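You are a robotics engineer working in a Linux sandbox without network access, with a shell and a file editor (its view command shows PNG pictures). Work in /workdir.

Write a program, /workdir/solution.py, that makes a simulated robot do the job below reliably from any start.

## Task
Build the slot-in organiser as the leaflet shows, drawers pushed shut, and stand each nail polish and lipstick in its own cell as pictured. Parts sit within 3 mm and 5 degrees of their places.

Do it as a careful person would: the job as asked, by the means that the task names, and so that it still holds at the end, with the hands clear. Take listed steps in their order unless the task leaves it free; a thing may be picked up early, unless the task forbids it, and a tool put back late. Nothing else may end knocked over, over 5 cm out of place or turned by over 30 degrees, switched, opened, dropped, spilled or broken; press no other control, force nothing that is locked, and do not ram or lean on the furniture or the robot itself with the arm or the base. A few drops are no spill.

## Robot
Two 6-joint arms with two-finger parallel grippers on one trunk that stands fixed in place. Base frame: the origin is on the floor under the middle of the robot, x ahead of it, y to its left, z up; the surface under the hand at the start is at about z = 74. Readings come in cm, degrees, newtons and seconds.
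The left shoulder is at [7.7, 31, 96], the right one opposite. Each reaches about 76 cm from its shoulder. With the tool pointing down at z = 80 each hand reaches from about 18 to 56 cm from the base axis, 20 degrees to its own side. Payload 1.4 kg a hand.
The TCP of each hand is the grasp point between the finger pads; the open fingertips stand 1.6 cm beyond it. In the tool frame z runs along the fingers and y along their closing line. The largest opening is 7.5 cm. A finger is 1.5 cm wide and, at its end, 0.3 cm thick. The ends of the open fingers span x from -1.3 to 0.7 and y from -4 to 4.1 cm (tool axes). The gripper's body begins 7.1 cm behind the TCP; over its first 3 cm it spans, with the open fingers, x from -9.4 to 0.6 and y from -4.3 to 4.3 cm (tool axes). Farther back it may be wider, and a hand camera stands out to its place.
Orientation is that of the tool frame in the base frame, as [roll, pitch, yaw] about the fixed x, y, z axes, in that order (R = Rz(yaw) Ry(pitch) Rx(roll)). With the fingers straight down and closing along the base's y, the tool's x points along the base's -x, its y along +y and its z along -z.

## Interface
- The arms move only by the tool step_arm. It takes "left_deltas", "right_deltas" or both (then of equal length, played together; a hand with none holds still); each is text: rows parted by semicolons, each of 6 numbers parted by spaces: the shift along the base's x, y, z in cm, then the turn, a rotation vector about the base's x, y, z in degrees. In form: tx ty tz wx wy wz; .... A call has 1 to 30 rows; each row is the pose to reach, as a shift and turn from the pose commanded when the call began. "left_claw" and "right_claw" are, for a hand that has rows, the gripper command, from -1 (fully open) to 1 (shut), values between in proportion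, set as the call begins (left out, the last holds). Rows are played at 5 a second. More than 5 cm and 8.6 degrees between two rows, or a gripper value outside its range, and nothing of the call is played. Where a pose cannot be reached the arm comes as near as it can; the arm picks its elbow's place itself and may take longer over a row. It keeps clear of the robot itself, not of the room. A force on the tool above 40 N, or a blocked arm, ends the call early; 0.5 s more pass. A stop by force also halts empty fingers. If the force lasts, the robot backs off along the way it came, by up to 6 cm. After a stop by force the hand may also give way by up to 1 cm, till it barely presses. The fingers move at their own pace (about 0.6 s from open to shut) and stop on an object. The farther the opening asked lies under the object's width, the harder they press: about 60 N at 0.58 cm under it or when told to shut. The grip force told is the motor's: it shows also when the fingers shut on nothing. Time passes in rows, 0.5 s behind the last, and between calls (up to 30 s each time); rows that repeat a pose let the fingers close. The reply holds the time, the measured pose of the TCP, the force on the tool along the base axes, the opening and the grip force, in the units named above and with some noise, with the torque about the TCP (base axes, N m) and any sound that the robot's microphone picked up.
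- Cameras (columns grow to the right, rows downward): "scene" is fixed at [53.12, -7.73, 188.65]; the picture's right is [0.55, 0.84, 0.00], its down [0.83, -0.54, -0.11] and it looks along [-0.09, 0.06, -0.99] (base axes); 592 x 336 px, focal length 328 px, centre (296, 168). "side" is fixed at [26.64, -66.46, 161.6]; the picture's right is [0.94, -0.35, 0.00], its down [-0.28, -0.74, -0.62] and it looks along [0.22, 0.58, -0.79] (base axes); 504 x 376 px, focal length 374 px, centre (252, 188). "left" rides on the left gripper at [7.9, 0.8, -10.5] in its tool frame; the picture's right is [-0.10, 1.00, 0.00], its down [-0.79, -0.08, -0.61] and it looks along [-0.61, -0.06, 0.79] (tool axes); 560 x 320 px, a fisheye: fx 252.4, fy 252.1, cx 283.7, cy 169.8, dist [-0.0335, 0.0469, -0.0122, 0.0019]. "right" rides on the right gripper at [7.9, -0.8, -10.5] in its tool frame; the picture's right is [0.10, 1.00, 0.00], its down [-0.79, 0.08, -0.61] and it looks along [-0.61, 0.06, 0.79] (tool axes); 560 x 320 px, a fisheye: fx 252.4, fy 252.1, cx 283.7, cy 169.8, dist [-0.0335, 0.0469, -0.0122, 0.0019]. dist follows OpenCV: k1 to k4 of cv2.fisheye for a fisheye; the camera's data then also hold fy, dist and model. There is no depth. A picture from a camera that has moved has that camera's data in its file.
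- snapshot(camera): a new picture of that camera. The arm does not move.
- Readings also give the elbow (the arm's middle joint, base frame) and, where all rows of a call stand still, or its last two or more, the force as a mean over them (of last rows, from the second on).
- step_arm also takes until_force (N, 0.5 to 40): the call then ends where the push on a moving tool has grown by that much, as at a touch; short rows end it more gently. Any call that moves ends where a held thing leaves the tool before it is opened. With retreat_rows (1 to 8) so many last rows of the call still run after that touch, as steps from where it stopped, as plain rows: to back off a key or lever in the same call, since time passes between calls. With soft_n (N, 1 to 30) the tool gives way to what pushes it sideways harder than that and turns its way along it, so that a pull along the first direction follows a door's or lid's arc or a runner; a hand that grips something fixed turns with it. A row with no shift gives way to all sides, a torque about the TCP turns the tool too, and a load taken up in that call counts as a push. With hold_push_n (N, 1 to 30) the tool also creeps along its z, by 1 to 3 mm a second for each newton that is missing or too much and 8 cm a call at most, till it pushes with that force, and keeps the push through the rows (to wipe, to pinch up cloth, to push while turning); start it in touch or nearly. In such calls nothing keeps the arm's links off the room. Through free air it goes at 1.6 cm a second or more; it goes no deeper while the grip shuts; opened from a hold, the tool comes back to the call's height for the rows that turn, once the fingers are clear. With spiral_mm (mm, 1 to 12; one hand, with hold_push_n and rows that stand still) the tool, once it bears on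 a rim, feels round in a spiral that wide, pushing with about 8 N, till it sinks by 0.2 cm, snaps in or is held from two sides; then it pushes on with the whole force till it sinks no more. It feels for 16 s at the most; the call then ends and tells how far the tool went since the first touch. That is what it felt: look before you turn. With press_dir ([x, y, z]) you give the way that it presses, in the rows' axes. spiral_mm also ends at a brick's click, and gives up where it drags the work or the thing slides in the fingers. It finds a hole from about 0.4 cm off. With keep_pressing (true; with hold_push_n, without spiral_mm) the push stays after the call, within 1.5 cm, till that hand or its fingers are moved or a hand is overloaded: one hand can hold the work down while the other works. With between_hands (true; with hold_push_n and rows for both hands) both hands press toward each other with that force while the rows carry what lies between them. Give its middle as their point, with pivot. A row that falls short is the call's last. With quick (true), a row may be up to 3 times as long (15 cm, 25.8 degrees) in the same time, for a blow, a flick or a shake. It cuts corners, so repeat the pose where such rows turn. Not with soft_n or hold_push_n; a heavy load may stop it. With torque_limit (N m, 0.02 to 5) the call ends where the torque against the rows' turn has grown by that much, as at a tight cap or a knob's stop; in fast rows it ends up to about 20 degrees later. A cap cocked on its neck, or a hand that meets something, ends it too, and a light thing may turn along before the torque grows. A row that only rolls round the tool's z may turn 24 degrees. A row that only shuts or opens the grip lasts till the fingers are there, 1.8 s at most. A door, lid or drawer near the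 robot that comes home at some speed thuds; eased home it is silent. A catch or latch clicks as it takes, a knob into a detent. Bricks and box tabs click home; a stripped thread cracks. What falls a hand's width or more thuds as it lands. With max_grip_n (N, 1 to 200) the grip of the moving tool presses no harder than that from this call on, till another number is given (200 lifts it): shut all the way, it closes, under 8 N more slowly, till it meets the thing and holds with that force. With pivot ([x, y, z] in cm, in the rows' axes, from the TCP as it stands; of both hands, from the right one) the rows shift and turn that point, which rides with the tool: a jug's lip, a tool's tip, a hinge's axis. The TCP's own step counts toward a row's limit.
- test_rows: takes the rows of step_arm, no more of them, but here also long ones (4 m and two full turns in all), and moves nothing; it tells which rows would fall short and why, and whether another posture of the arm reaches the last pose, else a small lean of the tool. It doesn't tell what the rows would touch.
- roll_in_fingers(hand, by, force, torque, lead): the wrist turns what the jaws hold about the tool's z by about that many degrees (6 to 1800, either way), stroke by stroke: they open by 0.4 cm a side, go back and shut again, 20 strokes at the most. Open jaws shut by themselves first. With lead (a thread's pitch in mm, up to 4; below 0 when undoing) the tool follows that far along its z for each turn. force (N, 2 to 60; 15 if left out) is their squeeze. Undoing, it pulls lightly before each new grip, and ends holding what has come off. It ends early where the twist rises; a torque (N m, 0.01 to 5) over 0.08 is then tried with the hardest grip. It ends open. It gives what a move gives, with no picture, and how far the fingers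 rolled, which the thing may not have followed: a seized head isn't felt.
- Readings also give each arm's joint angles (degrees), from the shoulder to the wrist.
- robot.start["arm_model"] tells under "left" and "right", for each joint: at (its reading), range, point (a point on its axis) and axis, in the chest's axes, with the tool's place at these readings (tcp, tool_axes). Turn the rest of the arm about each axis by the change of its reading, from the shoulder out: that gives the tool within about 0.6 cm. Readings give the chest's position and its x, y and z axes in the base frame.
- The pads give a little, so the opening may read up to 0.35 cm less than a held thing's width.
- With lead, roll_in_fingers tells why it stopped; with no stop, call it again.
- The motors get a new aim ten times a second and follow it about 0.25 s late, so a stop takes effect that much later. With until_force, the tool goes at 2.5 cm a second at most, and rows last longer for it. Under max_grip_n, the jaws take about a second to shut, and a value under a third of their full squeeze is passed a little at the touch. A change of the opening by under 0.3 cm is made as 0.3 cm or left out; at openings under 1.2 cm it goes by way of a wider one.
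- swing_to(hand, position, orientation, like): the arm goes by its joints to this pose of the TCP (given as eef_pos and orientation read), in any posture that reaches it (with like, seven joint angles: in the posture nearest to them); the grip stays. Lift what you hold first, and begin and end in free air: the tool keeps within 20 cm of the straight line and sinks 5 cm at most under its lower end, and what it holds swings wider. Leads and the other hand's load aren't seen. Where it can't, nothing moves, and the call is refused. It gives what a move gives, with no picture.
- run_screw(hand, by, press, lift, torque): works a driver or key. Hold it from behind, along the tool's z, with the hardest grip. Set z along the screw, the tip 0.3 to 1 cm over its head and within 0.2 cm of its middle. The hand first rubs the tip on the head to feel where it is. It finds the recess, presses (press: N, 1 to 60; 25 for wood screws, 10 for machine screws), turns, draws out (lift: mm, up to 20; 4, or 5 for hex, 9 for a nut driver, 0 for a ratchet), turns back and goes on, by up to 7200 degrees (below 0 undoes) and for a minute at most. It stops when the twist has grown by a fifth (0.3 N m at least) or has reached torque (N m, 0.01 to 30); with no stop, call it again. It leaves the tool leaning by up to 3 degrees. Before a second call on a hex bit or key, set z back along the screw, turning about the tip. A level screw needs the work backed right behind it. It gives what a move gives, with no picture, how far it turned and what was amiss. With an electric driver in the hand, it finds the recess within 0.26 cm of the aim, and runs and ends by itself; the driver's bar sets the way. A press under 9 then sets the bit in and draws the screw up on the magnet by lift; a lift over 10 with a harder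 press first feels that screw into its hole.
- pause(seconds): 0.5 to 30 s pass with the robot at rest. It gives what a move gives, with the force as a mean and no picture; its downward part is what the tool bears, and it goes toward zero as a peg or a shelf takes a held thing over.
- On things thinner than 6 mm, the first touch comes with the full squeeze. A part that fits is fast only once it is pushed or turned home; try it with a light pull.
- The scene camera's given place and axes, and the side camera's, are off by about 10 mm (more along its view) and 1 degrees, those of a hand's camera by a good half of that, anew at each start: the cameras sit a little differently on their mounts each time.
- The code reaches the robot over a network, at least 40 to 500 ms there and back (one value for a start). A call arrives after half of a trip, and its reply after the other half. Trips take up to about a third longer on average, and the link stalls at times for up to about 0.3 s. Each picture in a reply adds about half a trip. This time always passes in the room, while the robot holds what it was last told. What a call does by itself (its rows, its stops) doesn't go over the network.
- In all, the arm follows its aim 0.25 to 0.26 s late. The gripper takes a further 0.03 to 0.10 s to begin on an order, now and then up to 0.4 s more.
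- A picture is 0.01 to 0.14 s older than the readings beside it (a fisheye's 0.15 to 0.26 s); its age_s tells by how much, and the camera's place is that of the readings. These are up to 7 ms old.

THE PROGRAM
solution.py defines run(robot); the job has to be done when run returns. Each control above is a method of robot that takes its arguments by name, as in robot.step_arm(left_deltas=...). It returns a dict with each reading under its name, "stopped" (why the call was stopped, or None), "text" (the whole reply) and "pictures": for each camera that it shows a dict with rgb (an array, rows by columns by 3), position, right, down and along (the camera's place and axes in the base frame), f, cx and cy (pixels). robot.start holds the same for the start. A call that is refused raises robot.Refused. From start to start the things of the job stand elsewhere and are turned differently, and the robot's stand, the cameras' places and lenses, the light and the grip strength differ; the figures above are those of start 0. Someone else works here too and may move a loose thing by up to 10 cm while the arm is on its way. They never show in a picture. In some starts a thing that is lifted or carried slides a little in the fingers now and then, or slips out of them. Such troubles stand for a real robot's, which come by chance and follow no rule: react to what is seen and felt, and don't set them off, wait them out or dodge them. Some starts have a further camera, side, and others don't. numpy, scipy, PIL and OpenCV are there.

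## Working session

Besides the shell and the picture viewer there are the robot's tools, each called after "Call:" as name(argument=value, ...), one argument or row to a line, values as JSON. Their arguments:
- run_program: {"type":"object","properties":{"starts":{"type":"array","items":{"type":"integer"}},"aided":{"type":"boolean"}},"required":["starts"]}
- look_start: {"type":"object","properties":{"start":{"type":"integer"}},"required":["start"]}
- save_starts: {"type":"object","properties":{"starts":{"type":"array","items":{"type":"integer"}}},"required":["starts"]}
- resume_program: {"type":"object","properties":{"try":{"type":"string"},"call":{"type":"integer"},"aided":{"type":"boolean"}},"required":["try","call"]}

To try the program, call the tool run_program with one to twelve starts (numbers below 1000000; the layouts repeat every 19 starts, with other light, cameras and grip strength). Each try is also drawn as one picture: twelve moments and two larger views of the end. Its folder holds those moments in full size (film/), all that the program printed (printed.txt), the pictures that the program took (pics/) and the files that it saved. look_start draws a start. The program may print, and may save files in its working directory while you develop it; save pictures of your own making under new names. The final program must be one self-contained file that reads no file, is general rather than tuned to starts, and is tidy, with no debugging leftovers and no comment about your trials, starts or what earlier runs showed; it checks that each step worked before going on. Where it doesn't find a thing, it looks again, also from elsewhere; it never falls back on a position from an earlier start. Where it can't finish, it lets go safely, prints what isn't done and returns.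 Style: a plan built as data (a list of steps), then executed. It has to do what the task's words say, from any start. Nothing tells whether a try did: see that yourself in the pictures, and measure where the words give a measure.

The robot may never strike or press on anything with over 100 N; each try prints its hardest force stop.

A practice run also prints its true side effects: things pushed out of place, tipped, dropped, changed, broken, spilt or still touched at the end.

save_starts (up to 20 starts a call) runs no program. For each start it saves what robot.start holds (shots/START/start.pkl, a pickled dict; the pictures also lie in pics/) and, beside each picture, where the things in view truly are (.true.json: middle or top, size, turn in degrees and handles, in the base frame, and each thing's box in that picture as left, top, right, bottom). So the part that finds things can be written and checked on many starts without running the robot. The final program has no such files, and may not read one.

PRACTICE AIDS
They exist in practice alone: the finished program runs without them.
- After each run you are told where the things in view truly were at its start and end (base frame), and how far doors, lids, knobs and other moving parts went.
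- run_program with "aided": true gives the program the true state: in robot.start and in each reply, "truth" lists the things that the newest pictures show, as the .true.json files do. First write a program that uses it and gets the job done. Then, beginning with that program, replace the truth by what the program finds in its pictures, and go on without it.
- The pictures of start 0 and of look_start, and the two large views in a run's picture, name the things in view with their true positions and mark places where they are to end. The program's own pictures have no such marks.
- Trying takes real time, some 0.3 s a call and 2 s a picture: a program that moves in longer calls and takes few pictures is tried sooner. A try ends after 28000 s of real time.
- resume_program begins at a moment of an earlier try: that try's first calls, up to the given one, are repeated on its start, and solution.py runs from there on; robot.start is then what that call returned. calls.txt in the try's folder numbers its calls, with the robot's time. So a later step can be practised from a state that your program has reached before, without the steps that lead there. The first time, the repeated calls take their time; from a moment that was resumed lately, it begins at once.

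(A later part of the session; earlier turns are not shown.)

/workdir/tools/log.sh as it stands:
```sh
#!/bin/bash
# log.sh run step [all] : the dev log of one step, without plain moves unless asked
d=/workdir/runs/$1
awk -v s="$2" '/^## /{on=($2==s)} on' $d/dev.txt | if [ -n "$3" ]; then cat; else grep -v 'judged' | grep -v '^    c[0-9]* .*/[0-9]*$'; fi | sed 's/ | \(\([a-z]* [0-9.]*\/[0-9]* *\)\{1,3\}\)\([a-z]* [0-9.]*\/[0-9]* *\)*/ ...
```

Call:
run_program(
  starts=[136,144,145,146,147,148,149,150,151,152,153,154],
)

```text
start 136: the program ran to its end; ended at 1234 s after 617 calls; force stops 0; side effects: none; picture: runs/055_start136/film.png
truly, at the start (base frame, cm): organiser base middle [50.3, -9.8, 75.0], turned -174.0 degrees; back panel middle [58.7, 21.5, 77.5], turned -90.0 degrees; side panel middle [54.3, 27.8, 77.5], turned -90.0 degrees; side panel middle [54.3, 15.2, 77.5], turned -90.0 degrees; small drawer middle [43.4, -37.1, 76.7], turned -94.0 degrees; small drawer middle [42.6, -49.1, 76.7], turned -94.0 degrees; top deck middle [55.7, -43.9, 76.2], turned -94.0 degrees; long divider middle [49.9, 21.5, 76.0], turned -90.0 degrees; short divider middle [45.7, 27.5, 76.0], turned -90.0 degrees; short divider middle [45.7, 15.5, 76.0], turned -90.0 degrees; short divider middle [41.5, 21.5, 76.0], turned -90.0 degrees; teal nail polish middle [29.1, -27.4, 78.0], turned 18.0 degrees; yellow nail polish middle [35.0, -33.8, 78.5], turned -94.0 degrees; blue nail polish middle [32.4, -47.1, 78.5], turned 71.0 degrees; green nail polish middle [34.6, -39.6, 78.5], turned -94.0 degrees; red lipstick middle [63.9, 29.0, 77.7], turned 162.0 degrees
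truly, at the end (base frame, cm): organiser base middle [39.6, -6.2, 75.0], turned -107.0 degrees; back panel middle [43.2, -7.3, 77.8], turned -107.0 degrees; side panel middle [42.3, 2.3, 77.8], turned -17.0 degrees; side panel middle [37.1, -14.7, 77.8], turned -17.0 degrees; small drawer middle [36.9, -10.0, 77.8], turned -107.0 degrees; small drawer middle [39.4, -1.5, 77.8], turned -107.0 degrees; top deck middle [39.6, -6.1, 81.9], turned -107.0 degrees; long divider middle [39.6, -6.1, 82.7], turned 73.0 degrees; short divider middle [40.9, -1.9, 82.7], turned -17.0 degrees; short divider middle [38.3, -10.4, 82.7], turned -17.0 degrees; short divider middle [39.6, -6.1, 82.7], turned -17.0 degrees; teal nail polish middle [43.7, -0.6, 85.2], turned 92.0 degrees; yellow nail polish middle [42.2, -4.6, 85.2], turned 69.0 degrees; blue nail polish middle [40.9, -8.7, 85.2], turned 114.0 degrees; green nail polish middle [39.7, -12.9, 85.2], turned 130.0 degrees; red lipstick middle [39.4, 0.8, 84.9], turned 131.0 degrees
F 6 c95 the right side is not where it was
done to 99

start 144: the program ran to its end; ended at 1679 s after 713 calls; force stops 0; side effects: none; picture: runs/055_start144/film.png
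truly, at the start (base frame, cm): organiser base middle [51.5, -20.0, 75.0], turned -94.0 degrees; back panel middle [58.7, 11.5, 77.5], turned -90.0 degrees; side panel middle [54.3, 17.8, 77.5], turned -90.0 degrees; side panel middle [54.3, 5.2, 77.5], turned -90.0 degrees; small drawer middle [33.1, -23.2, 76.2], turned 30.0 degrees; small drawer middle [42.4, -55.1, 76.7], turned 87.0 degrees; top deck middle [56.1, -51.2, 76.2], turned -101.0 degrees; long divider middle [49.9, 11.5, 76.0], turned -90.0 degrees; short divider middle [45.7, 17.5, 76.0], turned -90.0 degrees; short divider middle [45.7, 5.5, 76.0], turned -90.0 degrees; short divider middle [41.5, 11.5, 76.0], turned -90.0 degrees; teal nail polish middle [41.8, -65.7, 78.0], turned 57.0 degrees; yellow nail polish middle [36.8, -38.6, 78.5], turned -101.0 degrees; blue nail polish middle [41.0, -46.5, 78.5], turned 64.0 degrees; green nail polish middle [34.8, -46.4, 78.5], turned 66.0 degrees; red lipstick middle [35.4, 22.9, 78.2], turned -91.0 degrees
truly, at the end (base frame, cm): organiser base middle [40.5, -16.6, 75.0], turned -137.0 degrees; back panel middle [43.0, -19.3, 77.8], turned -137.0 degrees; side panel middle [47.0, -10.7, 77.8], turned -47.0 degrees; side panel middle [34.0, -22.8, 77.8], turned -47.0 degrees; small drawer middle [36.2, -18.5, 77.8], turned -137.0 degrees; small drawer middle [42.7, -12.5, 77.8], turned -137.0 degrees; top deck middle [40.4, -16.7, 81.9], turned -137.0 degrees; long divider middle [40.4, -16.7, 82.7], turned -137.0 degrees; short divider middle [43.7, -13.7, 82.7], turned 133.0 degrees; short divider middle [37.2, -19.7, 82.7], turned 133.0 degrees; short divider middle [40.4, -16.7, 82.7], turned 133.0 degrees; teal nail polish middle [46.7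, -13.7, 85.2], turned 131.0 degrees; yellow nail polish middle [43.5, -16.6, 85.2], turned -73.0 degrees; blue nail polish middle [40.2, -19.6, 85.2], turned 17.0 degrees; green nail polish middle [37.1, -22.5, 85.2], turned 51.0 degrees; red lipstick middle [43.9, -10.7, 84.9], turned -61.0 degrees
F 2 c16 the second drawer is not where it was
F 20 c537 the blue polish does not sit in its place
F 25 c681 the orange lipstick is not where it was
done to 99

start 145: the program ran to its end; ended at 1521 s after 831 calls; force stops 0; side effects: none; picture: runs/055_start145/film.png
truly, at the start (base frame, cm): organiser base middle [59.9, 2.2, 75.0], turned -108.0 degrees; back panel middle [71.2, 30.9, 77.5], turned -91.0 degrees; side panel middle [66.9, 37.2, 77.5], turned -91.0 degrees; side panel middle [66.7, 24.6, 77.5], turned -91.0 degrees; small drawer middle [42.4, -8.6, 76.2], turned -95.0 degrees; small drawer middle [52.8, -37.9, 76.7], turned -88.0 degrees; top deck middle [65.4, -31.5, 76.2], turned -88.0 degrees; long divider middle [62.4, 31.0, 76.0], turned -91.0 degrees; short divider middle [58.2, 37.0, 76.0], turned -91.0 degrees; short divider middle [58.1, 25.0, 76.0], turned -91.0 degrees; short divider middle [54.0, 31.1, 76.0], turned -91.0 degrees; teal nail polish middle [49.9, -30.3, 78.5], turned 164.0 degrees; yellow nail polish middle [43.8, -23.4, 78.5], turned -88.0 degrees; blue nail polish middle [44.3, -40.8, 78.5], turned -88.0 degrees; green nail polish middle [55.0, -29.5, 78.5], turned -172.0 degrees; red lipstick middle [54.9, 39.5, 78.2], turned 22.0 degrees
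truly, at the end (base frame, cm): organiser base middle [41.8, 1.2, 75.0], turned -94.0 degrees; back panel middle [45.5, 1.0, 77.8], turned 86.0 degrees; side panel middle [42.4, 10.1, 77.8], turned -4.0 degrees; side panel middle [41.3, -7.6, 77.8], turned -4.0 degrees; small drawer middle [40.0, -3.1, 77.8], turned -94.0 degrees; small drawer middle [40.5, 5.8, 77.8], turned -94.0 degrees; top deck middle [41.8, 1.3, 81.9], turned -93.0 degrees; long divider middle [41.8, 1.3, 82.7], turned 86.0 degrees; short divider middle [42.0, 5.7, 82.7], turned -3.0 degrees; short divider middle [41.5, -3.1, 82.7], turned -3.0 degrees; short divider middle [41.7, 1.3, 82.7], turned -4.0 degrees; teal nail polish middle [44.2, 7.7, 85.2], turned -153.0 degrees; yellow nail polish middle [44.1, 3.4, 85.2], turned -61.0 degrees; blue nail polish middle [43.7, -1.0, 85.2], turned -1.0 degrees; green nail polish middle [43.5, -5.4, 85.2], turned -86.0 degrees; red lipstick middle [40.1, 7.9, 84.9], turned 65.0 degrees
F 24 c715 the purple lipstick did not go home
F 24 c756 the purple lipstick did not go home
done to 99

start 146: the program ran to its end; ended at 1613 s after 822 calls; force stops 0; side effects: none; picture: runs/055_start146/film.png
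truly, at the start (base frame, cm): organiser base middle [49.7, -21.5, 75.0], turned -28.0 degrees; back panel middle [68.7, 16.5, 77.5], turned -90.0 degrees; side panel middle [64.3, 22.8, 77.5], turned -90.0 degrees; side panel middle [64.3, 10.2, 77.5], turned -90.0 degrees; small drawer middle [55.2, -42.5, 76.7], turned -95.0 degrees; small drawer middle [54.1, -54.5, 76.7], turned -95.0 degrees; top deck middle [67.4, -49.6, 76.2], turned -95.0 degrees; long divider middle [59.9, 16.5, 76.0], turned -90.0 degrees; short divider middle [55.7, 22.5, 76.0], turned -90.0 degrees; short divider middle [55.7, 10.5, 76.0], turned -90.0 degrees; short divider middle [51.5, 16.5, 76.0], turned -90.0 degrees; teal nail polish middle [45.9, -50.6, 78.5], turned -95.0 degrees; yellow nail polish middle [47.9, -37.4, 78.5], turned -7.0 degrees; blue nail polish middle [41.6, -39.6, 78.0], turned -33.0 degrees; green nail polish middle [46.4, -44.8, 78.5], turned -95.0 degrees; red lipstick middle [45.3, 19.4, 78.2], turned -90.0 degrees
truly, at the end (base frame, cm): organiser base middle [46.8, -11.2, 75.0], turned -135.0 degrees; back panel middle [49.4, -13.8, 77.8], turned -135.0 degrees; side panel middle [53.1, -4.9, 77.8], turned -45.0 degrees; side panel middle [40.6, -17.6, 77.8], turned -45.0 degrees; small drawer middle [42.6, -13.2, 77.8], turned -135.0 degrees; small drawer middle [48.8, -6.9, 77.8], turned -135.0 degrees; top deck middle [46.8, -11.2, 81.9], turned -135.0 degrees; long divider middle [46.8, -11.2, 82.7], turned -135.0 degrees; short divider middle [49.9, -8.1, 82.7], turned -45.0 degrees; short divider middle [43.7, -14.3, 82.7], turned 135.0 degrees; short divider middle [46.8, -11.2, 82.7], turned 135.0 degrees; teal nail polish middle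 [52.9, -7.9, 85.2], turned 25.0 degrees; yellow nail polish middle [49.8, -11.0, 85.2], turned 8.0 degrees; blue nail polish middle [46.8, -14.1, 85.2], turned -154.0 degrees; green nail polish middle [43.8, -17.4, 85.2], turned -37.0 degrees; red lipstick middle [49.9, -5.2, 84.9], turned -73.0 degrees
F 21 c656 the green polish does not sit in its place
done to 99

start 147: the program ran to its end; ended at 596 s after 273 calls; force stops 0; side effects: org side1 is still touched; picture: runs/055_start147/film.png
truly, at the start (base frame, cm): organiser base middle [55.4, -10.1, 75.0], turned -65.0 degrees; back panel middle [63.7, 21.5, 77.5], turned -90.0 degrees; side panel middle [59.3, 27.8, 77.5], turned -90.0 degrees; side panel middle [59.3, 15.2, 77.5], turned -90.0 degrees; small drawer middle [48.9, -38.5, 76.7], turned -88.0 degrees; small drawer middle [49.9, -52.8, 76.7], turned 7.0 degrees; top deck middle [62.0, -44.0, 76.2], turned -88.0 degrees; long divider middle [54.9, 21.5, 76.0], turned -90.0 degrees; short divider middle [50.7, 27.5, 76.0], turned -90.0 degrees; short divider middle [50.7, 15.5, 76.0], turned -90.0 degrees; short divider middle [46.5, 21.5, 76.0], turned -90.0 degrees; teal nail polish middle [40.7, -47.7, 78.5], turned -88.0 degrees; yellow nail polish middle [38.0, -22.7, 78.0], turned -136.0 degrees; blue nail polish middle [34.2, -54.9, 78.0], turned 162.0 degrees; green nail polish middle [35.1, -43.5, 78.0], turned 132.0 degrees; red lipstick middle [54.8, 7.2, 77.7], turned -21.0 degrees
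truly, at the end (base frame, cm): organiser base middle [39.2, -6.4, 75.0], turned -104.0 degrees; back panel middle [42.8, -7.3, 77.8], turned -104.0 degrees; side panel middle [41.9, 2.1, 84.2], turned -14.0 degrees; side panel middle [52.0, 15.0, 77.5], turned -89.0 degrees; small drawer middle [48.9, -38.5, 76.7], turned -88.0 degrees; small drawer middle [49.9, -52.8, 76.7], turned 7.0 degrees; top deck middle [62.0, -44.0, 76.2], turned -88.0 degrees; long divider middle [47.8, 21.3, 76.0], turned -89.0 degrees; short divider middle [43.5, 27.2, 76.0], turned -89.0 degrees; short divider middle [43.7, 15.2, 76.0], turned -89.0 degrees; short divider middle [39.4, 21.2, 76.0], turned -89.0 degrees; teal nail polish middle [40.7, -47.7, 78.5], turned -88.0 degrees; yellow nail polish middle [38.0, -22.7, 78.0], turned -136.0 degrees; blue nail polish middle [34.2, -54.9, 78.0], turned 162.0 degrees; green nail polish middle [35.1, -43.5, 78.0], turned 132.0 degrees; red lipstick middle [47.8, 41.5, 77.7], turned 10.0 degrees
F 5 c130 the left side did not slip in
F 5 c148 the left side did not slip in
F 5 c165 the left side did not slip in
F 5 c183 the left side did not slip in
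F 5 c201 the left side did not slip in
F 5 c219 the left side did not slip in
F 5 c237 the left side did not slip in
F 5 c255 the left side did not slip in
GAVE UP 5 the left side did not slip in

start 148: the program ran to its end; ended at 1675 s after 887 calls; force stops 0; side effects: none; picture: runs/055_start148/film.png
truly, at the start (base frame, cm): organiser base middle [53.4, -21.4, 75.0], turned -74.0 degrees; back panel middle [58.7, 11.5, 77.5], turned -90.0 degrees; side panel middle [54.3, 17.8, 77.5], turned -90.0 degrees; side panel middle [54.3, 5.2, 77.5], turned -90.0 degrees; small drawer middle [33.3, -27.6, 76.2], turned 57.0 degrees; small drawer middle [43.1, -57.3, 76.7], turned -89.0 degrees; top deck middle [55.8, -51.2, 76.2], turned -89.0 degrees; long divider middle [49.9, 11.5, 76.0], turned -90.0 degrees; short divider middle [45.7, 17.5, 76.0], turned -90.0 degrees; short divider middle [45.7, 5.5, 76.0], turned -90.0 degrees; short divider middle [41.5, 11.5, 76.0], turned -90.0 degrees; teal nail polish middle [39.3, -49.7, 78.5], turned 159.0 degrees; yellow nail polish middle [36.4, -40.6, 78.5], turned -77.0 degrees; blue nail polish middle [41.2, -65.9, 78.0], turned 30.0 degrees; green nail polish middle [34.4, -48.5, 78.5], turned -89.0 degrees; red lipstick middle [40.7, 19.0, 78.2], turned -54.0 degrees
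truly, at the end (base frame, cm): organiser base middle [38.7, -16.2, 75.0], turned -137.0 degrees; back panel middle [41.2, -19.0, 77.8], turned -137.0 degrees; side panel middle [45.2, -10.2, 77.8], turned -47.0 degrees; side panel middle [32.2, -22.4, 77.8], turned -47.0 degrees; small drawer middle [34.4, -18.1, 77.8], turned -137.0 degrees; small drawer middle [40.9, -12.1, 77.8], turned -137.0 degrees; top deck middle [38.6, -16.3, 81.9], turned -137.0 degrees; long divider middle [38.6, -16.3, 82.7], turned -137.0 degrees; short divider middle [41.8, -13.3, 82.7], turned 133.0 degrees; short divider middle [35.4, -19.3, 82.7], turned 133.0 degrees; short divider middle [38.6, -16.2, 82.7], turned 133.0 degrees; teal nail polish middle [44.8, -13.4, 85.2], turned -157.0 degrees; yellow nail polish middle [41.7, -16.2, 85.2], turned -79.0 degrees; blue nail polish middle [38.3, -19.1, 85.2], turned -106.0 degrees; green nail polish middle [35.3, -22.3, 85.2], turned -6.0 degrees; red lipstick middle [42.0, -10.2, 84.9], turned -42.0 degrees
F 7 c213 stopped in row 9 (right hand): the held thing left the tool;
F 19 c603 the yellow polish does not sit in its place
F 22 c769 the red lipstick does not sit in its place
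done to 99

start 149: the program ran to its end; ended at 1617 s after 825 calls; force stops 0; side effects: none; picture: runs/055_start149/film.png
truly, at the start (base frame, cm): organiser base middle [53.5, -10.2, 75.0], turned -134.0 degrees; back panel middle [63.7, 21.5, 77.5], turned -90.0 degrees; side panel middle [59.3, 27.8, 77.5], turned -90.0 degrees; side panel middle [59.3, 15.2, 77.5], turned -90.0 degrees; small drawer middle [47.7, -35.5, 76.7], turned -90.0 degrees; small drawer middle [47.7, -47.5, 76.7], turned -90.0 degrees; top deck middle [60.5, -41.5, 76.2], turned -90.0 degrees; long divider middle [54.9, 21.5, 76.0], turned -90.0 degrees; short divider middle [50.7, 27.5, 76.0], turned -90.0 degrees; short divider middle [50.7, 15.5, 76.0], turned -90.0 degrees; short divider middle [46.5, 21.5, 76.0], turned -90.0 degrees; teal nail polish middle [39.1, -44.4, 78.5], turned -90.0 degrees; yellow nail polish middle [37.8, -21.6, 78.0], turned 47.0 degrees; blue nail polish middle [40.5, -56.3, 78.0], turned 30.0 degrees; green nail polish middle [39.1, -38.6, 78.5], turned -90.0 degrees; red lipstick middle [34.2, 35.8, 77.7], turned -49.0 degrees
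truly, at the end (base frame, cm): organiser base middle [40.6, -6.5, 75.0], turned -108.0 degrees; back panel middle [44.1, -7.6, 77.8], turned -108.0 degrees; side panel middle [43.5, 2.0, 77.8], turned -18.0 degrees; side panel middle [37.9, -14.9, 77.8], turned -18.0 degrees; small drawer middle [37.7, -10.2, 77.8], turned -108.0 degrees; small drawer middle [40.5, -1.8, 77.8], turned -108.0 degrees; top deck middle [40.6, -6.4, 81.9], turned -108.0 degrees; long divider middle [40.6, -6.4, 82.7], turned -108.0 degrees; short divider middle [41.9, -2.2, 82.7], turned -18.0 degrees; short divider middle [39.2, -10.6, 82.7], turned -18.0 degrees; short divider middle [40.6, -6.4, 82.7], turned -18.0 degrees; teal nail polish middle [44.6, -0.9, 85.2], turned 28.0 degrees; yellow nail polish middle [43.2, -4.8, 85.2], turned -90.0 degrees; blue nail polish middle [41.8, -9.0, 85.2], turned 132.0 degrees; green nail polish middle [40.5, -13.1, 85.2], turned 118.0 degrees; red lipstick middle [40.6, 0.5, 84.9], turned -112.0 degrees
F 23 c675 the pink lipstick did not go home
F 23 c724 the pink lipstick does not sit in its place
done to 99

start 150: the program ran to its end; ended at 1386 s after 740 calls; force stops 0; side effects: none; picture: runs/055_start150/film.png
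truly, at the start (base frame, cm): organiser base middle [54.4, -6.6, 75.0], turned -157.0 degrees; back panel middle [63.7, 31.5, 77.5], turned -90.0 degrees; side panel middle [59.3, 37.8, 77.5], turned -90.0 degrees; side panel middle [59.3, 25.2, 77.5], turned -90.0 degrees; small drawer middle [49.8, -26.5, 76.7], turned -86.0 degrees; small drawer middle [50.6, -38.5, 76.7], turned -86.0 degrees; top deck middle [63.0, -31.7, 76.2], turned -86.0 degrees; long divider middle [54.9, 31.5, 76.0], turned -90.0 degrees; short divider middle [50.7, 37.5, 76.0], turned -90.0 degrees; short divider middle [50.7, 25.5, 76.0], turned -90.0 degrees; short divider middle [46.5, 31.5, 76.0], turned -90.0 degrees; teal nail polish middle [34.0, -45.5, 78.0], turned 155.0 degrees; yellow nail polish middle [37.5, -7.2, 78.0], turned -50.0 degrees; blue nail polish middle [42.1, -41.7, 78.5], turned -86.0 degrees; green nail polish middle [41.4, -30.2, 78.5], turned -86.0 degrees; red lipstick middle [45.2, 42.9, 78.2], turned 21.0 degrees
truly, at the end (base frame, cm): organiser base middle [40.8, 2.9, 75.0], turned -92.0 degrees; back panel middle [44.5, 2.8, 77.8], turned -92.0 degrees; side panel middle [41.2, 11.8, 77.8], turned -2.0 degrees; side panel middle [40.6, -6.0, 77.8], turned -2.0 degrees; small drawer middle [39.1, -1.4, 77.8], turned -92.0 degrees; small drawer middle [39.4, 7.4, 77.8], turned -92.0 degrees; top deck middle [40.8, 2.9, 81.9], turned -92.0 degrees; long divider middle [40.8, 3.0, 82.7], turned 88.0 degrees; short divider middle [40.9, 7.3, 82.7], turned 178.0 degrees; short divider middle [40.7, -1.4, 82.7], turned -2.0 degrees; short divider middle [40.8, 2.9, 82.7], turned 178.0 degrees; teal nail polish middle [43.2, 9.3, 85.2], turned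 -86.0 degrees; yellow nail polish middle [43.0, 5.1, 85.2], turned 114.0 degrees; blue nail polish middle [42.8, 0.7, 85.2], turned 33.0 degrees; green nail polish middle [42.7, -3.5, 85.2], turned -74.0 degrees; red lipstick middle [39.0, 9.6, 84.9], turned 6.0 degrees
F 24 c684 the purple lipstick does not sit in its place
done to 99

start 151: the program ran to its end; ended at 1584 s after 689 calls; force stops 0; side effects: none; picture: runs/055_start151/film.png
truly, at the start (base frame, cm): organiser base middle [58.8, -7.8, 75.0], turned 84.0 degrees; back panel middle [70.5, 24.6, 77.5], turned -92.0 degrees; side panel middle [66.3, 31.0, 77.5], turned -92.0 degrees; side panel middle [66.0, 18.4, 77.5], turned -92.0 degrees; small drawer middle [54.5, -32.1, 76.7], turned -96.0 degrees; small drawer middle [53.2, -44.1, 76.7], turned -96.0 degrees; top deck middle [66.6, -39.4, 76.2], turned -96.0 degrees; long divider middle [61.7, 24.9, 76.0], turned -92.0 degrees; short divider middle [57.7, 31.0, 76.0], turned -92.0 degrees; short divider middle [57.4, 19.0, 76.0], turned -92.0 degrees; short divider middle [53.3, 25.1, 76.0], turned -92.0 degrees; teal nail polish middle [45.0, -40.1, 78.5], turned -96.0 degrees; yellow nail polish middle [43.7, -20.4, 78.0], turned 81.0 degrees; blue nail polish middle [44.4, -45.9, 78.5], turned -96.0 degrees; green nail polish middle [45.6, -34.3, 78.5], turned -96.0 degrees; red lipstick middle [39.3, 25.4, 77.7], turned -140.0 degrees
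truly, at the end (base frame, cm): organiser base middle [43.0, -1.1, 75.0], turned -89.0 degrees; back panel middle [46.7, -1.0, 77.8], turned -89.0 degrees; side panel middle [42.9, 7.8, 77.8], turned 1.0 degrees; side panel middle [43.2, -10.0, 77.8], turned 1.0 degrees; small drawer middle [41.3, 3.2, 77.8], turned -89.0 degrees; small drawer middle [41.5, -5.5, 77.8], turned -89.0 degrees; top deck middle [43.0, -1.1, 81.9], turned -89.0 degrees; long divider middle [43.0, -1.1, 82.7], turned -89.0 degrees; short divider middle [42.9, 3.3, 82.7], turned -179.0 degrees; short divider middle [43.1, -5.5, 82.7], turned 1.0 degrees; short divider middle [43.0, -1.1, 82.7], turned 1.0 degrees; teal nail polish middle [45.0, 5.6, 85.2], turned -51.0 degrees; yellow nail polish middle [45.1, 1.2, 85.2], turned 96.0 degrees; blue nail polish middle [45.0, -3.1, 85.2], turned -6.0 degrees; green nail polish middle [45.2, -7.6, 85.2], turned -95.0 degrees; red lipstick middle [40.9, 5.4, 84.9], turned 117.0 degrees
done to 99

start 152: the program ran to its end; ended at 1716 s after 843 calls; force stops 0; side effects: none; picture: runs/055_start152/film.png
truly, at the start (base frame, cm): organiser base middle [51.7, -5.2, 75.0], turned 14.0 degrees; back panel middle [63.7, 26.5, 77.5], turned -90.0 degrees; side panel middle [59.3, 32.8, 77.5], turned -90.0 degrees; side panel middle [59.3, 20.2, 77.5], turned -90.0 degrees; small drawer middle [47.7, -30.5, 76.7], turned -90.0 degrees; small drawer middle [47.7, -42.5, 76.7], turned -90.0 degrees; top deck middle [60.5, -36.5, 76.2], turned -90.0 degrees; long divider middle [54.9, 26.5, 76.0], turned -90.0 degrees; short divider middle [50.7, 32.5, 76.0], turned -90.0 degrees; short divider middle [50.7,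 20.5, 76.0], turned -90.0 degrees; short divider middle [46.5, 26.5, 76.0], turned -90.0 degrees; teal nail polish middle [33.6, -36.9, 78.0], turned 130.0 degrees; yellow nail polish middle [41.2, -21.6, 78.0], turned -24.0 degrees; blue nail polish middle [33.9, -42.9, 78.0], turned -93.0 degrees; green nail polish middle [39.7, -37.6, 78.5], turned -81.0 degrees; red lipstick middle [55.0, 12.0, 77.7], turned 39.0 degrees
truly, at the end (base frame, cm): organiser base middle [40.1, 0.2, 75.0], turned -91.0 degrees; back panel middle [43.8, 0.1, 77.8], turned -91.0 degrees; side panel middle [40.3, 9.1, 77.8], turned -1.0 degrees; side panel middle [40.1, -8.7, 77.8], turned -1.0 degrees; small drawer middle [38.5, -4.1, 77.8], turned -91.0 degrees; small drawer middle [38.7, 4.6, 77.8], turned -91.0 degrees; top deck middle [40.1, 0.2, 81.9], turned -91.0 degrees; long divider middle [40.1, 0.2, 82.7], turned -91.0 degrees; short divider middle [40.2, 4.6, 82.7], turned 179.0 degrees; short divider middle [40.1, -4.2, 82.7], turned 0.0 degrees; short divider middle [40.1, 0.2, 82.7], turned 0.0 degrees; teal nail polish middle [42.2, 6.7, 85.2], turned -127.0 degrees; yellow nail polish middle [42.2, 2.4, 85.2], turned 76.0 degrees; blue nail polish middle [42.1, -2.2, 85.2], turned -48.0 degrees; green nail polish middle [42.1, -6.2, 85.2], turned 128.0 degrees; red lipstick middle [38.2, 6.7, 84.9], turned -142.0 degrees
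F 24 c645 the purple lipstick did not go home
F 24 c692 the purple lipstick did not go home
F 24 c749 the purple lipstick does not sit in its place
done to 99

start 153: the program ran to its end; ended at 550 s after 273 calls; force stops 0; side effects: none; picture: runs/055_start153/film.png
truly, at the start (base frame, cm): organiser base middle [45.2, -2.8, 75.0], turned -19.0 degrees; back panel middle [58.7, 21.5, 77.5], turned -90.0 degrees; side panel middle [54.3, 27.8, 77.5], turned -90.0 degrees; side panel middle [54.3, 15.2, 77.5], turned -90.0 degrees; small drawer middle [41.2, -38.2, 76.7], turned 90.0 degrees; small drawer middle [41.5, -48.1, 76.7], turned -92.0 degrees; top deck middle [54.5, -42.6, 76.2], turned -92.0 degrees; long divider middle [49.9, 21.5, 76.0], turned -90.0 degrees; short divider middle [45.7, 27.5, 76.0], turned -90.0 degrees; short divider middle [45.7, 15.5, 76.0], turned -90.0 degrees; short divider middle [41.5, 21.5, 76.0], turned -90.0 degrees; teal nail polish middle [33.0, -44.6, 78.5], turned -92.0 degrees; yellow nail polish middle [33.4, -21.8, 78.0], turned 62.0 degrees; blue nail polish middle [32.8, -50.4, 78.5], turned -92.0 degrees; green nail polish middle [33.3, -38.8, 78.5], turned -92.0 degrees; red lipstick middle [38.4, 32.8, 78.2], turned 89.0 degrees
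truly, at the end (base frame, cm): organiser base middle [37.8, -5.8, 75.0], turned -106.0 degrees; back panel middle [41.4, -6.8, 77.8], turned -106.0 degrees; side panel middle [40.4, 2.7, 77.8], turned -17.0 degrees; side panel middle [35.4, -14.3, 77.8], turned -16.0 degrees; small drawer middle [37.6, -1.1, 77.8], turned -108.0 degrees; small drawer middle [32.0, -8.6, 77.8], turned -106.0 degrees; top deck middle [37.9, -5.8, 81.9], turned -106.0 degrees; long divider middle [49.9, 21.5, 76.0], turned -90.0 degrees; short divider middle [45.7, 27.5, 76.0], turned -90.0 degrees; short divider middle [45.7, 15.5, 76.0], turned -90.0 degrees; short divider middle [41.5, 21.5, 76.0], turned -90.0 degrees; teal nail polish middle [33.0, -44.6, 78.5], turned -92.0 degrees; yellow nail polish middle [33.4, -21.8, 78.0], turned 62.0 degrees; blue nail polish middle [32.8, -50.4, 78.5], turned -92.0 degrees; green nail polish middle [33.3, -38.8, 78.5], turned -92.0 degrees; red lipstick middle [38.4, 32.8, 78.2], turned 89.0 degrees
F 12 c265 the knob of the second drawer is out of reach
F 12 c267 the knob of the second drawer is out of reach
F 12 c269 the knob of the second drawer is out of reach
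F 12 c273 the knob of the second drawer is out of reach
F 12 c273 the knob of the second drawer is out of reach
F 12 c273 the knob of the second drawer is out of reach
F 12 c273 the knob of the second drawer is out of reach
F 12 c273 the knob of the second drawer is out of reach
GAVE UP 12 the knob of the second drawer is out of reach

start 154: the program ran to its end; ended at 1776 s after 961 calls; force stops 0; side effects: none; picture: runs/055_start154/film.png
truly, at the start (base frame, cm): organiser base middle [58.3, -0.3, 75.0], turned -169.0 degrees; back panel middle [68.7, 29.4, 77.5], turned -92.0 degrees; side panel middle [64.6, 35.9, 77.5], turned -92.0 degrees; side panel middle [64.0, 23.3, 77.5], turned -92.0 degrees; small drawer middle [54.9, -23.4, 76.7], turned -90.0 degrees; small drawer middle [54.9, -35.4, 76.7], turned -90.0 degrees; top deck middle [67.7, -29.3, 76.2], turned -90.0 degrees; long divider middle [59.9, 29.8, 76.0], turned -92.0 degrees; short divider middle [56.0, 36.0, 76.0], turned -92.0 degrees; short divider middle [55.5, 24.0, 76.0], turned -92.0 degrees; short divider middle [51.5, 30.1, 76.0], turned -92.0 degrees; teal nail polish middle [46.3, -32.3, 78.5], turned -90.0 degrees; yellow nail polish middle [46.3, -20.7, 78.5], turned -90.0 degrees; blue nail polish middle [41.4, -42.1, 78.0], turned 54.0 degrees; green nail polish middle [41.1, -28.2, 78.0], turned 155.0 degrees; red lipstick middle [54.1, 44.4, 77.7], turned 72.0 degrees
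truly, at the end (base frame, cm): organiser base middle [41.4, 3.6, 75.0], turned -92.0 degrees; back panel middle [45.1, 3.5, 77.8], turned -92.0 degrees; side panel middle [41.8, 12.5, 77.8], turned -2.0 degrees; side panel middle [41.2, -5.3, 77.8], turned -2.0 degrees; small drawer middle [40.0, 8.0, 77.8], turned -92.0 degrees; small drawer middle [39.7, -0.7, 77.8], turned -92.0 degrees; top deck middle [41.4, 3.7, 81.9], turned -92.0 degrees; long divider middle [41.4, 3.7, 82.7], turned 88.0 degrees; short divider middle [41.6, 8.1, 82.7], turned 178.0 degrees; short divider middle [41.3, -0.7, 82.7], turned -2.0 degrees; short divider middle [41.4, 3.7, 82.7], turned 178.0 degrees; teal nail polish middle [43.8, 10.1, 85.2], turned -16.0 degrees; yellow nail polish middle [43.7, 5.9, 85.2], turned -62.0 degrees; blue nail polish middle [43.3, 1.4, 85.2], turned 128.0 degrees; green nail polish middle [43.2, -2.8, 85.2], turned -12.0 degrees; red lipstick middle [39.9, 10.2, 84.9], turned 10.0 degrees
F 20 c533 the blue polish does not sit in its place
F 23 c687 the pink lipstick did not go home
F 23 c735 the pink lipstick did not go home
F 24 c826 the purple lipstick did not go home
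F 25 c920 the orange lipstick did not go home
done to 99
```

```bash
cd /workdir && bash tools/log.sh 055_start147 5 all | cut -c1-210 | head -64
```

```text
## 5 fit_in left side 0
  SEIZE left ways 0 cost 2.3 [-2.5 0.0 4.0] tool tilt 11
    c108 t246 l n18 at[51.3 31.2 86.6] off[0.09 -0.15 -0.07 0.0 0.1 -0.1] F[1 0 0] w1.73/0
  L109 0.2s l[-0.15 0.01 -0.10 -0.2 0.1 -0.0] | lefsid 0.95/72 rac 0.53/78 londiv 0.88/38 
    c110 t247 l n2 at[51.2 31.2 86.6] off[-0.01 -0.10 -0.04 -0.1 -0.1 -0.0] F[1 -0 0] w2.94/0
    c111 t250 l n10 at[51.2 31.0 82.6] off[0.03 -0.08 0.02 -0.1 -0.2 0.2] F[-0 1 0] w2.94/0
  L112 0.2s l[0.12 -0.00 -0.05 -0.0 -0.0 -0.1] | lefsid 0.80/75 rac 0.63/79 londiv 0.86/29 
    c113 t253 l n9 at[51.6 30.6 79.8] off[0.08 0.08 -0.01 -0.3 -0.3 0.2] F[0 0 -0] w2.94/0
    c114 t255 l n4 at[51.4 30.5 79.7] off[-0.05 0.00 -0.07 0.0 -0.0 0.1] F[-1 0 2] w0.53/50
    c115 t257 l n9 at[51.5 30.5 81.5] off[0.02 0.02 -0.01 -0.1 0.1 0.1] F[1 -0 -0] w0.51/50
    c116 t262 l n20 at[39.6 2.3 88.2] off[0.00 -0.02 -0.16 -0.1 -0.0 0.2] F[0 -0 -0] w0.51/50
    c117 t265 r n10 at[32.9 -13.0 93.1] off[-0.07 -0.09 -0.15 -0.1 0.1 -0.1] F[-1 0 -0] w7.41/0
  L119 0.4s l[0.14 -0.32 0.13 -0.0 0.7 0.0] r[0.12 0.21 0.78 -0.0 1.1 -1.0] | lefsid 0.87/82 bas 0.91/435 bacpan 0.91/213 grip[-0.04 0.00 0.01 0.3 -0.7 0.2]
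    c120 t268 l n6 at[39.9 2.5 87.2] off[0.00 -0.03 -0.03 -0.1 -0.0 0.1] F[-0 -0 -0] w0.51/50
  L122 0.4s l[0.04 -0.09 -0.01 -0.0 -0.0 0.1] r[-0.01 -0.01 0.02 0.0 0.0 -0.1] | lefsid 0.89/81 bas 0.91/443 bacpan 0.89/215 grip[0.00 0.00 0.00 0.0 -0.0 0.0]
    c123 t270 l n6 at[40.0 2.6 86.4] off[0.00 -0.07 -0.04 -0.1 0.1 -0.1] F[2 -2 1] w0.51/50
   stroke spot [1.01 0.22 5.95] want [1.00 0.30 6.00] rot [5.9 0.1 -0.1] want [6.0 0.0 0.0]
    c124 t273 l n9 at[39.8 1.9 86.2] off[-0.04 -0.24 -0.02 -0.9 0.1 0.2] F[-1 2 -0] w0.51/50
   stroke spot [1.03 -0.46 5.78] want [1.00 -0.15 5.80] rot [5.1 -0.1 0.2] want [6.0 0.0 0.0]
    c125 t276 l n11 at[39.8 2.8 85.4] off[-0.30 -0.13 -0.32 0.0 0.6 -0.1] F[-0 0 -1] w0.51/50
   stroke spot [0.68 -0.22 4.92] want [1.00 0.00 5.30] rot [-0.1 0.6 -0.1] want [0.0 0.0 0.0]
    c126 t278 l n9 at[40.6 2.7 84.2] off[-0.19 -0.04 -0.01 -0.1 0.2 -0.2] F[-0 -0 -0] w0.51/50
   stroke spot [0.71 -0.12 2.87] want [0.90 0.00 2.90] rot [-0.1 8.2 -0.2] want [0.0 8.0 0.0]
    c127 t282 l n15 at[39.5 2.8 84.2] off[-0.08 -0.20 0.09 -0.4 0.3 -0.3] F[2 -0 0] w0.51/50
   stroke spot [-0.40 -0.29 2.87] want [-0.35 0.00 2.80] rot [-0.4 8.2 -0.4] want [0.0 8.0 0.0]
    c128 t286 l n15 at[39.3 2.9 83.2] off[0.26 -0.24 0.42 -0.6 -0.7 0.1] F[2 -1 2] w0.51/49
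   stroke spot [0.38 -0.20 2.81] want [0.00 0.00 2.30] rot [-0.5 -0.8 0.1] want [0.0 0.0 0.0]
    c129 t287 l n3 at[39.3 2.8 83.2] off[-0.02 -0.11 0.02 -0.0 -0.2 -0.0] F[1 0 -1] w0.51/50
    c130 t290 l n12 at[39.2 2.9 87.0] off[-0.14 0.06 -0.15 0.1 0.2 0.1] F[-0 0 -1] w0.51/50
FAILED the left side did not slip in
== f5_0 call 130 cpu 37
## 5 fit_in left side 1
  L131 0.1s r[-0.02 0.00 -0.02 0.1 -0.0 0.0] | yelpol 0.97/45 bacpan 0.92/104 bas 0.92/191
  L132 0.2s l[-0.07 0.14 -0.09 -0.1 -0.4 -0.0] | lefsid 0.91/42 bacpan 0.90/104 bas 0.93/243 grip[0.05 0.02 0.09 0.2 -0.8 0.1]
    c133 t295 r n17 at[20.9 -42.5 103.1] off[-0.00 -0.01 0.04 -0.1 -0.2 -0.1] F[1 -0 0] w7.41/0
    c134 t297 l n5 at[39.7 2.5 91.4] off[-0.14 0.02 -0.03 0.1 0.2 0.1] F[-1 -0 -1] w0.51/50
    c135 t301 r n20 at[33.2 -12.5 96.8] off[-0.04 0.08 -0.16 -0.1 0.2 0.2] F[1 -0 0] w7.41/0
  L137 0.4s l[0.08 -0.04 0.10 0.2 0.0 -0.2] r[0.20 -0.36 -0.33 0.5 -0.3 0.5] | lefsid 0.83/88 bas 0.91/248 bacpan 0.94/156 grip[-0.05 -0.02 -0.11 -0.1 1.0 -0.1]
    c138 t306 l n13 at[39.9 2.6 87.1] off[-0.05 -0.02 -0.09 0.1 0.1 0.2] F[1 0 -1] w0.51/50
  L140 0.3s l[0.02 0.06 0.02 -0.1 0.2 0.0] r[0.03 -0.03 0.02 -0.1 -0.0 0.1] | lefsid 0.85/86 bas 0.92/300 bacpan 0.91/159 grip[0.01 0.00 0.01 0.0 -0.2 -0.0]
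    c141 t308 l n6 at[39.8 2.6 86.5] off[-0.08 0.04 -0.05 0.2 0.1 0.2] F[1 0 2] w0.51/50
   stroke spot [0.89 0.36 5.93] want [1.00 0.30 6.00] rot [6.2 0.2 0.2] want [6.0 0.0 0.0]
    c142 t311 l n9 at[39.8 1.9 86.4] off[-0.02 -0.18 0.06 -0.4 0.1 0.3] F[0 2 1] w0.51/50
   stroke spot [1.02 -0.34 5.86] want [1.00 -0.15 5.80] rot [5.6 0.0 0.3] want [6.0 0.0 0.0]
    c143 t314 l n11 at[39.7 2.9 85.4] off[-0.26 0.05 -0.36 0.2 0.8 -0.3] F[-1 1 -1] w0.51/50
   stroke spot [0.66 -0.04 4.86] want [1.00 0.00 5.30] rot [0.0 0.8 -0.3] want [0.0 0.0 0.0]
    c144 t316 l n9 at[40.6 2.6 84.2] off[-0.07 -0.02 0.02 0.1 0.3 -0.1] F[2 -2 0] w0.51/50
   stroke spot [0.80 -0.04 2.89] want [0.90 0.00 2.90] rot [0.1 8.3 -0.1] want [0.0 8.0 0.0]
    c145 t320 l n15 at[39.7 2.7 84.1] off[0.23 -0.20 0.00 -0.6 -0.6 0.1] F[2 -1 0] w0.51/50
   stroke spot [0.00 -0.17 2.87] want [-0.35 0.00 2.80] rot [-0.5 7.3 0.1] want [0.0 8.0 0.0]
    c146 t324 l n15 at[39.3 3.0 83.2] off[0.26 -0.05 0.38 -0.3 -0.5 0.2] F[0 -1 2] w0.51/50
   stroke spot [0.32 0.01 2.75] want [0.00 0.00 2.30] rot [-0.2 -0.6 0.2] want [0.0 0.0 0.0]
    c147 t325 l n3 at[39.3 3.0 83.3] off[0.01 -0.01 0.10 0.2 -0.1 -0.1] F[-0 -1 0] w0.51/51
    c148 t328 l n13 at[39.2 3.0 87.1] off[-0.07 -0.00 -0.11 0.2 0.4 0.0] F[-1 0 -1] w0.51/50
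FAILED the left side did not slip in
== f5_1 call 148 cpu 38
## 5 fit_in left side 2
  L149 0.1s r[0.00 -0.00 0.01 -0.0 0.0 -0.0] | bacpan 0.97/51 bas 0.96/50
  L150 0.2s l[-0.03 -0.01 -0.08 -0.0 -0.2 0.2] | lefsid 0.92/42 bacpan 0.90/102 bas 0.90/240 grip[0.05 0.01 0.06 0.1 -0.6 0.0]
    c151 t331 l n5 at[40.0 3.1 91.4] off[-0.10 -0.05 -0.11 0.3 0.2 0.1] F[1 -1 -0] w0.51/50
    c152 t337 r n28 at[35.8 -11.5 98.5] off[0.06 0.05 -0.07 -0.3 0.1 0.0] F[-1 1 -0] w7.41/0
  L154 0.4s l[-0.04 -0.11 -0.06 -0.1 -0.6 0.2] r[-0.19 0.19 1.12 -0.2 0.7 0.1] | lefsid 0.79/99 bas 0.92/237 bacpan 0.93/158 grip[-0.05 -0.04 -0.05 -0.2 0.5 -0.4]
    c155 t341 l n13 at[40.0 3.1 87.0] off[-0.01 -0.11 0.01 0.0 -0.0 0.1] F[-1 0 -0] w0.51/50
  L157 0.4s l[0.02 0.10 -0.06 0.1 0.0 -0.1] r[-0.05 -0.03 0.01 -0.0 0.1 -0.0] | lefsid 0.80/95 bas 0.93/289 bacpan 0.90/160 grip[-0.00 0.01 -0.01 0.1 0.0 0.1]
```

```bash
cd /workdir && grep -v "stroke" runs/055_start153/dev.txt | grep -n "" | sed -n '/## 2 set_base/,/## 3/p;/## 10 push/,/## 11/p' | cut -c1-200 | head -50; grep "^  L.*bas" runs/055_start153/dev.txt | tail -5 | cut -c1-200
```

```text
71:## 2 set_base base 0
72:  SEIZE left ways 0 cost 0.9 [0.0 0.0 5.2] tool tilt 0
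73:    c20 t55 l n16 at[40.6 10.9 88.3] off[0.04 -0.08 -0.10 0.4 0.1 0.0] F[-2 -0 0] w7.50/0
74:  L21 0.4s l[-0.06 -0.06 0.08 0.1 -0.6 0.5] | purlip 0.98/45 rac 0.99/48 rigdiv 0.99/44 middiv 0.93/42 bas 0.99/206 oralip 1.00/50 londiv 0.97/34
75:    c22 t57 l n4 at[40.6 11.0 88.1] off[0.03 -0.07 -0.27 0.3 0.0 0.1] F[0 -1 0] w4.00/0
76:    c23 t59 l n9 at[40.7 10.9 84.3] off[-0.01 -0.04 -0.12 0.2 -0.2 0.0] F[0 -0 0] w4.00/0
77:  L24 0.4s l[-0.05 0.05 0.04 -0.1 0.1 -0.0] | purlip 0.98/62 rac 0.96/52 rigdiv 0.96/33 middiv 0.95/51 bas 0.98/235 oralip 1.00/63 londiv 0.95/26
78:    c25 t62 l n9 at[40.7 10.8 81.6] off[0.02 -0.08 0.12 0.2 -0.2 0.1] F[0 -1 1] w4.00/0
79:    c26 t64 l n4 at[40.7 10.8 81.6] off[0.01 -0.04 0.07 -0.0 -0.2 0.1] F[0 0 1] w2.14/52
80:    c27 t66 l n8 at[40.7 10.8 83.3] off[-0.01 0.02 -0.13 0.0 0.1 0.0] F[0 -1 0] w2.14/52
81:    c28 t71 l n23 at[37.8 45.8 82.9] off[0.01 0.05 -0.04 0.1 -0.2 -0.2] F[0 0 -1] w2.12/52
82:  L29 0.2s l[-0.62 -0.90 -0.06 -0.7 0.1 0.5] | purlip 0.92/51 redlip 1.00/8 pinlip 0.95/54 rac 0.82/25  grip[0.11 -0.01 -0.45 0.2 2.5 -0.0]
83:    c30 t74 l n8 at[37.6 47.1 81.8] off[-0.05 -0.05 0.00 0.3 -0.1 0.1] F[-0 -1 0] w2.12/52
84:    c31 t75 l n5 at[37.5 47.0 81.1] off[-0.18 -0.13 -0.24 -0.3 0.3 -0.3] F[1 1 1] w2.12/52
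85:    c32 t77 l n3 at[37.5 47.0 81.1] off[-0.01 0.00 0.01 0.0 -0.0 -0.0] F[-0 -2 -1] w2.12/52
86:    c33 t78 l n2 at[37.3 47.0 81.0] off[-0.14 -0.02 -0.08 -0.1 0.1 0.1] F[-1 -1 0] w3.42/0
87:    c34 t80 l n9 at[37.1 47.0 85.0] off[-0.13 -0.12 -0.06 -0.0 -0.1 0.0] F[0 -1 0] w3.42/0
88:  L35 0.2s l[-0.00 -0.04 0.07 0.5 0.1 -0.1] | purlip 0.84/60 rac 0.89/26 pinlip 0.92/45 lefdiv 0.23/6 londiv 0.47/4
89:    c36 t86 r n23 at[34.8 -3.1 82.6] off[0.06 0.07 -0.04 0.0 -0.1 -0.2] F[-0 -1 0] w7.50/0
90:  L37 0.2s r[1.81 -1.58 0.08 0.2 2.4 0.1] | bas 0.91/332 rac 0.78/15 rigdiv 0.58/6
91:    c38 t88 r n4 at[34.8 -3.1 82.6] off[0.05 0.08 -0.09 -0.2 -0.2 0.1] F[0 -1 -0] w2.42/0
92:    c39 t90 r n10 at[33.6 -0.8 78.6] off[-0.01 -0.14 -0.21 -0.4 0.3 -0.0] F[-1 -0 0] w2.42/0
93:  L40 0.2s r[0.16 -0.10 0.01 -0.0 0.1 0.0] | bas 0.93/349 rac 0.76/15 rigsid 1.00/11 bacpan 0.52/18
94:    c41 t93 r n8 at[33.4 -0.2 76.8] off[-0.20 0.02 -0.04 -0.2 0.3 0.1] F[-1 -1 1] w2.42/0
95:    c42 t94 r n4 at[33.6 -0.2 76.9] off[0.00 -0.00 -0.02 -0.3 -0.3 0.1] F[0 -1 2] w1.46/52
96:    c43 t101 r n29 at[35.1 5.3 76.6] off[-2.96 -1.10 -0.25 -2.8 6.7 1.8] F[-4 -2 2] w1.43/52
97:    c44 t102 r n3 at[34.9 5.4 76.7] off[-0.20 0.08 0.07 0.1 0.4 0.5] F[1 0 1] w1.43/52
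98:    c45 t103 r n2 at[34.8 5.3 76.7] off[-0.23 0.04 0.04 0.2 0.5 0.5] F[1 1 0] w2.42/0
99:    c46 t106 r n10 at[34.9 5.9 82.0] off[-0.13 -0.01 -0.11 0.1 0.3 0.1] F[-1 -1 -0] w2.42/0
100:  L47 0.2s r[0.06 -0.19 -0.08 -0.3 0.7 -0.2] | bas 0.90/314 yelpol 0.84/54 rac 0.68/41 rigdiv 0.90/34
101:    c48 t114 r n19 at[40.6 -6.7 82.8] off[0.06 0.06 -0.02 -0.2 -0.1 -0.1] F[1 -0 0] w2.42/0
102:  L49 0.1s r[-0.64 0.17 -0.12 0.4 -0.8 -0.1] | bas 1.00/204 rac 0.96/13
103:    c50 t117 r n10 at[40.5 -7.4 78.5] off[-0.10 0.01 -0.14 0.0 0.2 0.2] F[-1 -1 -0] w2.42/0
104:  L51 0.1s r[-0.02 -0.02 -0.08 -0.0 -0.1 0.0] | bas 0.95/261 rac 1.00/6
105:    c52 t119 r n8 at[40.6 -7.2 76.6] off[-0.00 -0.01 -0.04 -0.3 0.2 0.1] F[-0 0 1] w2.42/0
106:    c53 t121 r n4 at[40.4 -7.3 76.6] off[-0.18 -0.04 -0.05 -0.2 0.7 0.0] F[-2 -1 1] w1.78/52
107:    c54 t122 r n5 at[42.4 -6.6 76.6] off[-0.60 -0.50 -0.03 -1.6 1.3 -0.3] F[-3 -1 1] w1.74/52
108:    c55 t124 r n3 at[42.3 -6.6 76.6] off[-0.07 -0.02 0.04 -0.2 0.3 -0.1] F[0 -1 -1] w1.74/52
109:    c56 t124 r n2 at[42.4 -6.5 76.7] off[0.00 0.08 0.10 -0.2 0.1 -0.0] F[0 -1 -0] w2.34/0
110:    c57 t127 r n10 at[42.8 -6.8 82.1] off[0.05 -0.02 -0.08 -0.0 0.1 -0.2] F[-1 1 -0] w2.34/0
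111:  L58 0.1s r[-0.04 0.05 0.02 -0.0 -0.1 -0.2] | bas 0.94/248 rac 1.00/13
112:== 3 call 58 cpu 31
113:## 3 draw_near rack 0
294:## 10 push_shut first drawer 0
295:    c223 t454 l n25 at[20.8 42.5 103.1] off[-0.12 -0.04 0.07 -0.1 0.1 -0.1] F[-0 -0 0] w7.42/0
296:    c224 t457 r n10 at[24.9 3.6 83.4] off[-0.12 0.09 0.02 0.2 -0.0 0.0] F[-0 -0 0] w1.52/0
297:  L225 0.1s r[0.36 -0.06 -0.07 -0.3 1.3 -0.4] | bas 0.97/36 firdra 0.97/92 dec 0.87/334 rac 0.94/13
298:    c226 t459 r n4 at[24.9 3.6 83.3] off[-0.07 0.01 -0.09 0.1 -0.1 0.0] F[-0 0 -0] w0.00/38
299:    c227 t461 r n10 at[26.1 4.1 79.3] off[-0.05 0.05 0.10 -0.1 0.4 -0.2] F[-0 -0 -0] w0.00/38
300:  L228 0.2s r[0.00 -0.00 -0.03 -0.0 0.0 -0.2] | bas 0.84/34 firdra 0.95/116 dec 0.85/330 rac 0.95/13
  L244 0.4s r[0.20 -0.09 -0.23 -0.3 -0.3 0.0] l[0.33 -0.03 0.49 0.5 -0.3 -0.7] | secdra 0.92/235 bas 0.90/101 bacpan 0.50/14 dec 0.89/415 lefsid 0.90/11 rigsid 1.00/3 rac 1.00/18  grip[-0.05 -0.03 -0.
  L247 0.3s r[0.11 -0.18 0.01 -0.0 -0.0 0.1] l[0.02 0.00 -0.01 0.1 -0.1 -0.0] | secdra 0.89/234 bas 0.89/120 bacpan 0.52/14 dec 0.88/457 lefsid 0.90/10 rigsid 0.93/7 rac 0.91/4  grip[0.00 0.00 0.01 0.
  L250 0.3s r[-0.01 0.04 0.03 0.0 0.1 -0.1] l[-0.01 0.04 0.01 0.0 0.0 -0.0] | secdra 0.90/234 bas 0.85/104 bacpan 0.53/14 dec 0.88/449 lefsid 0.90/10 rigsid 0.95/7 rac 0.89/4  grip[0.00 -0.00 -0.00 0.
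  L260 0.3s r[-0.39 0.03 -0.09 -0.2 -0.1 -0.0] l[-0.05 -0.00 0.05 -0.0 -0.1 0.0] | secdra 0.89/64 bas 0.78/48 bacpan 0.55/14 dec 0.87/429 lefsid 0.95/10 rac 1.00/6  grip[0.00 -0.00 -0.00 -0.0 0.1 0.0]
  L265 0.3s r[-0.05 -0.02 -0.05 0.0 -0.1 0.1] l[-0.01 -0.02 0.02 -0.0 -0.0 -0.1] | secdra 0.86/92 bas 0.79/47 bacpan 0.47/14 dec 0.90/416 lefsid 1.00/9
```

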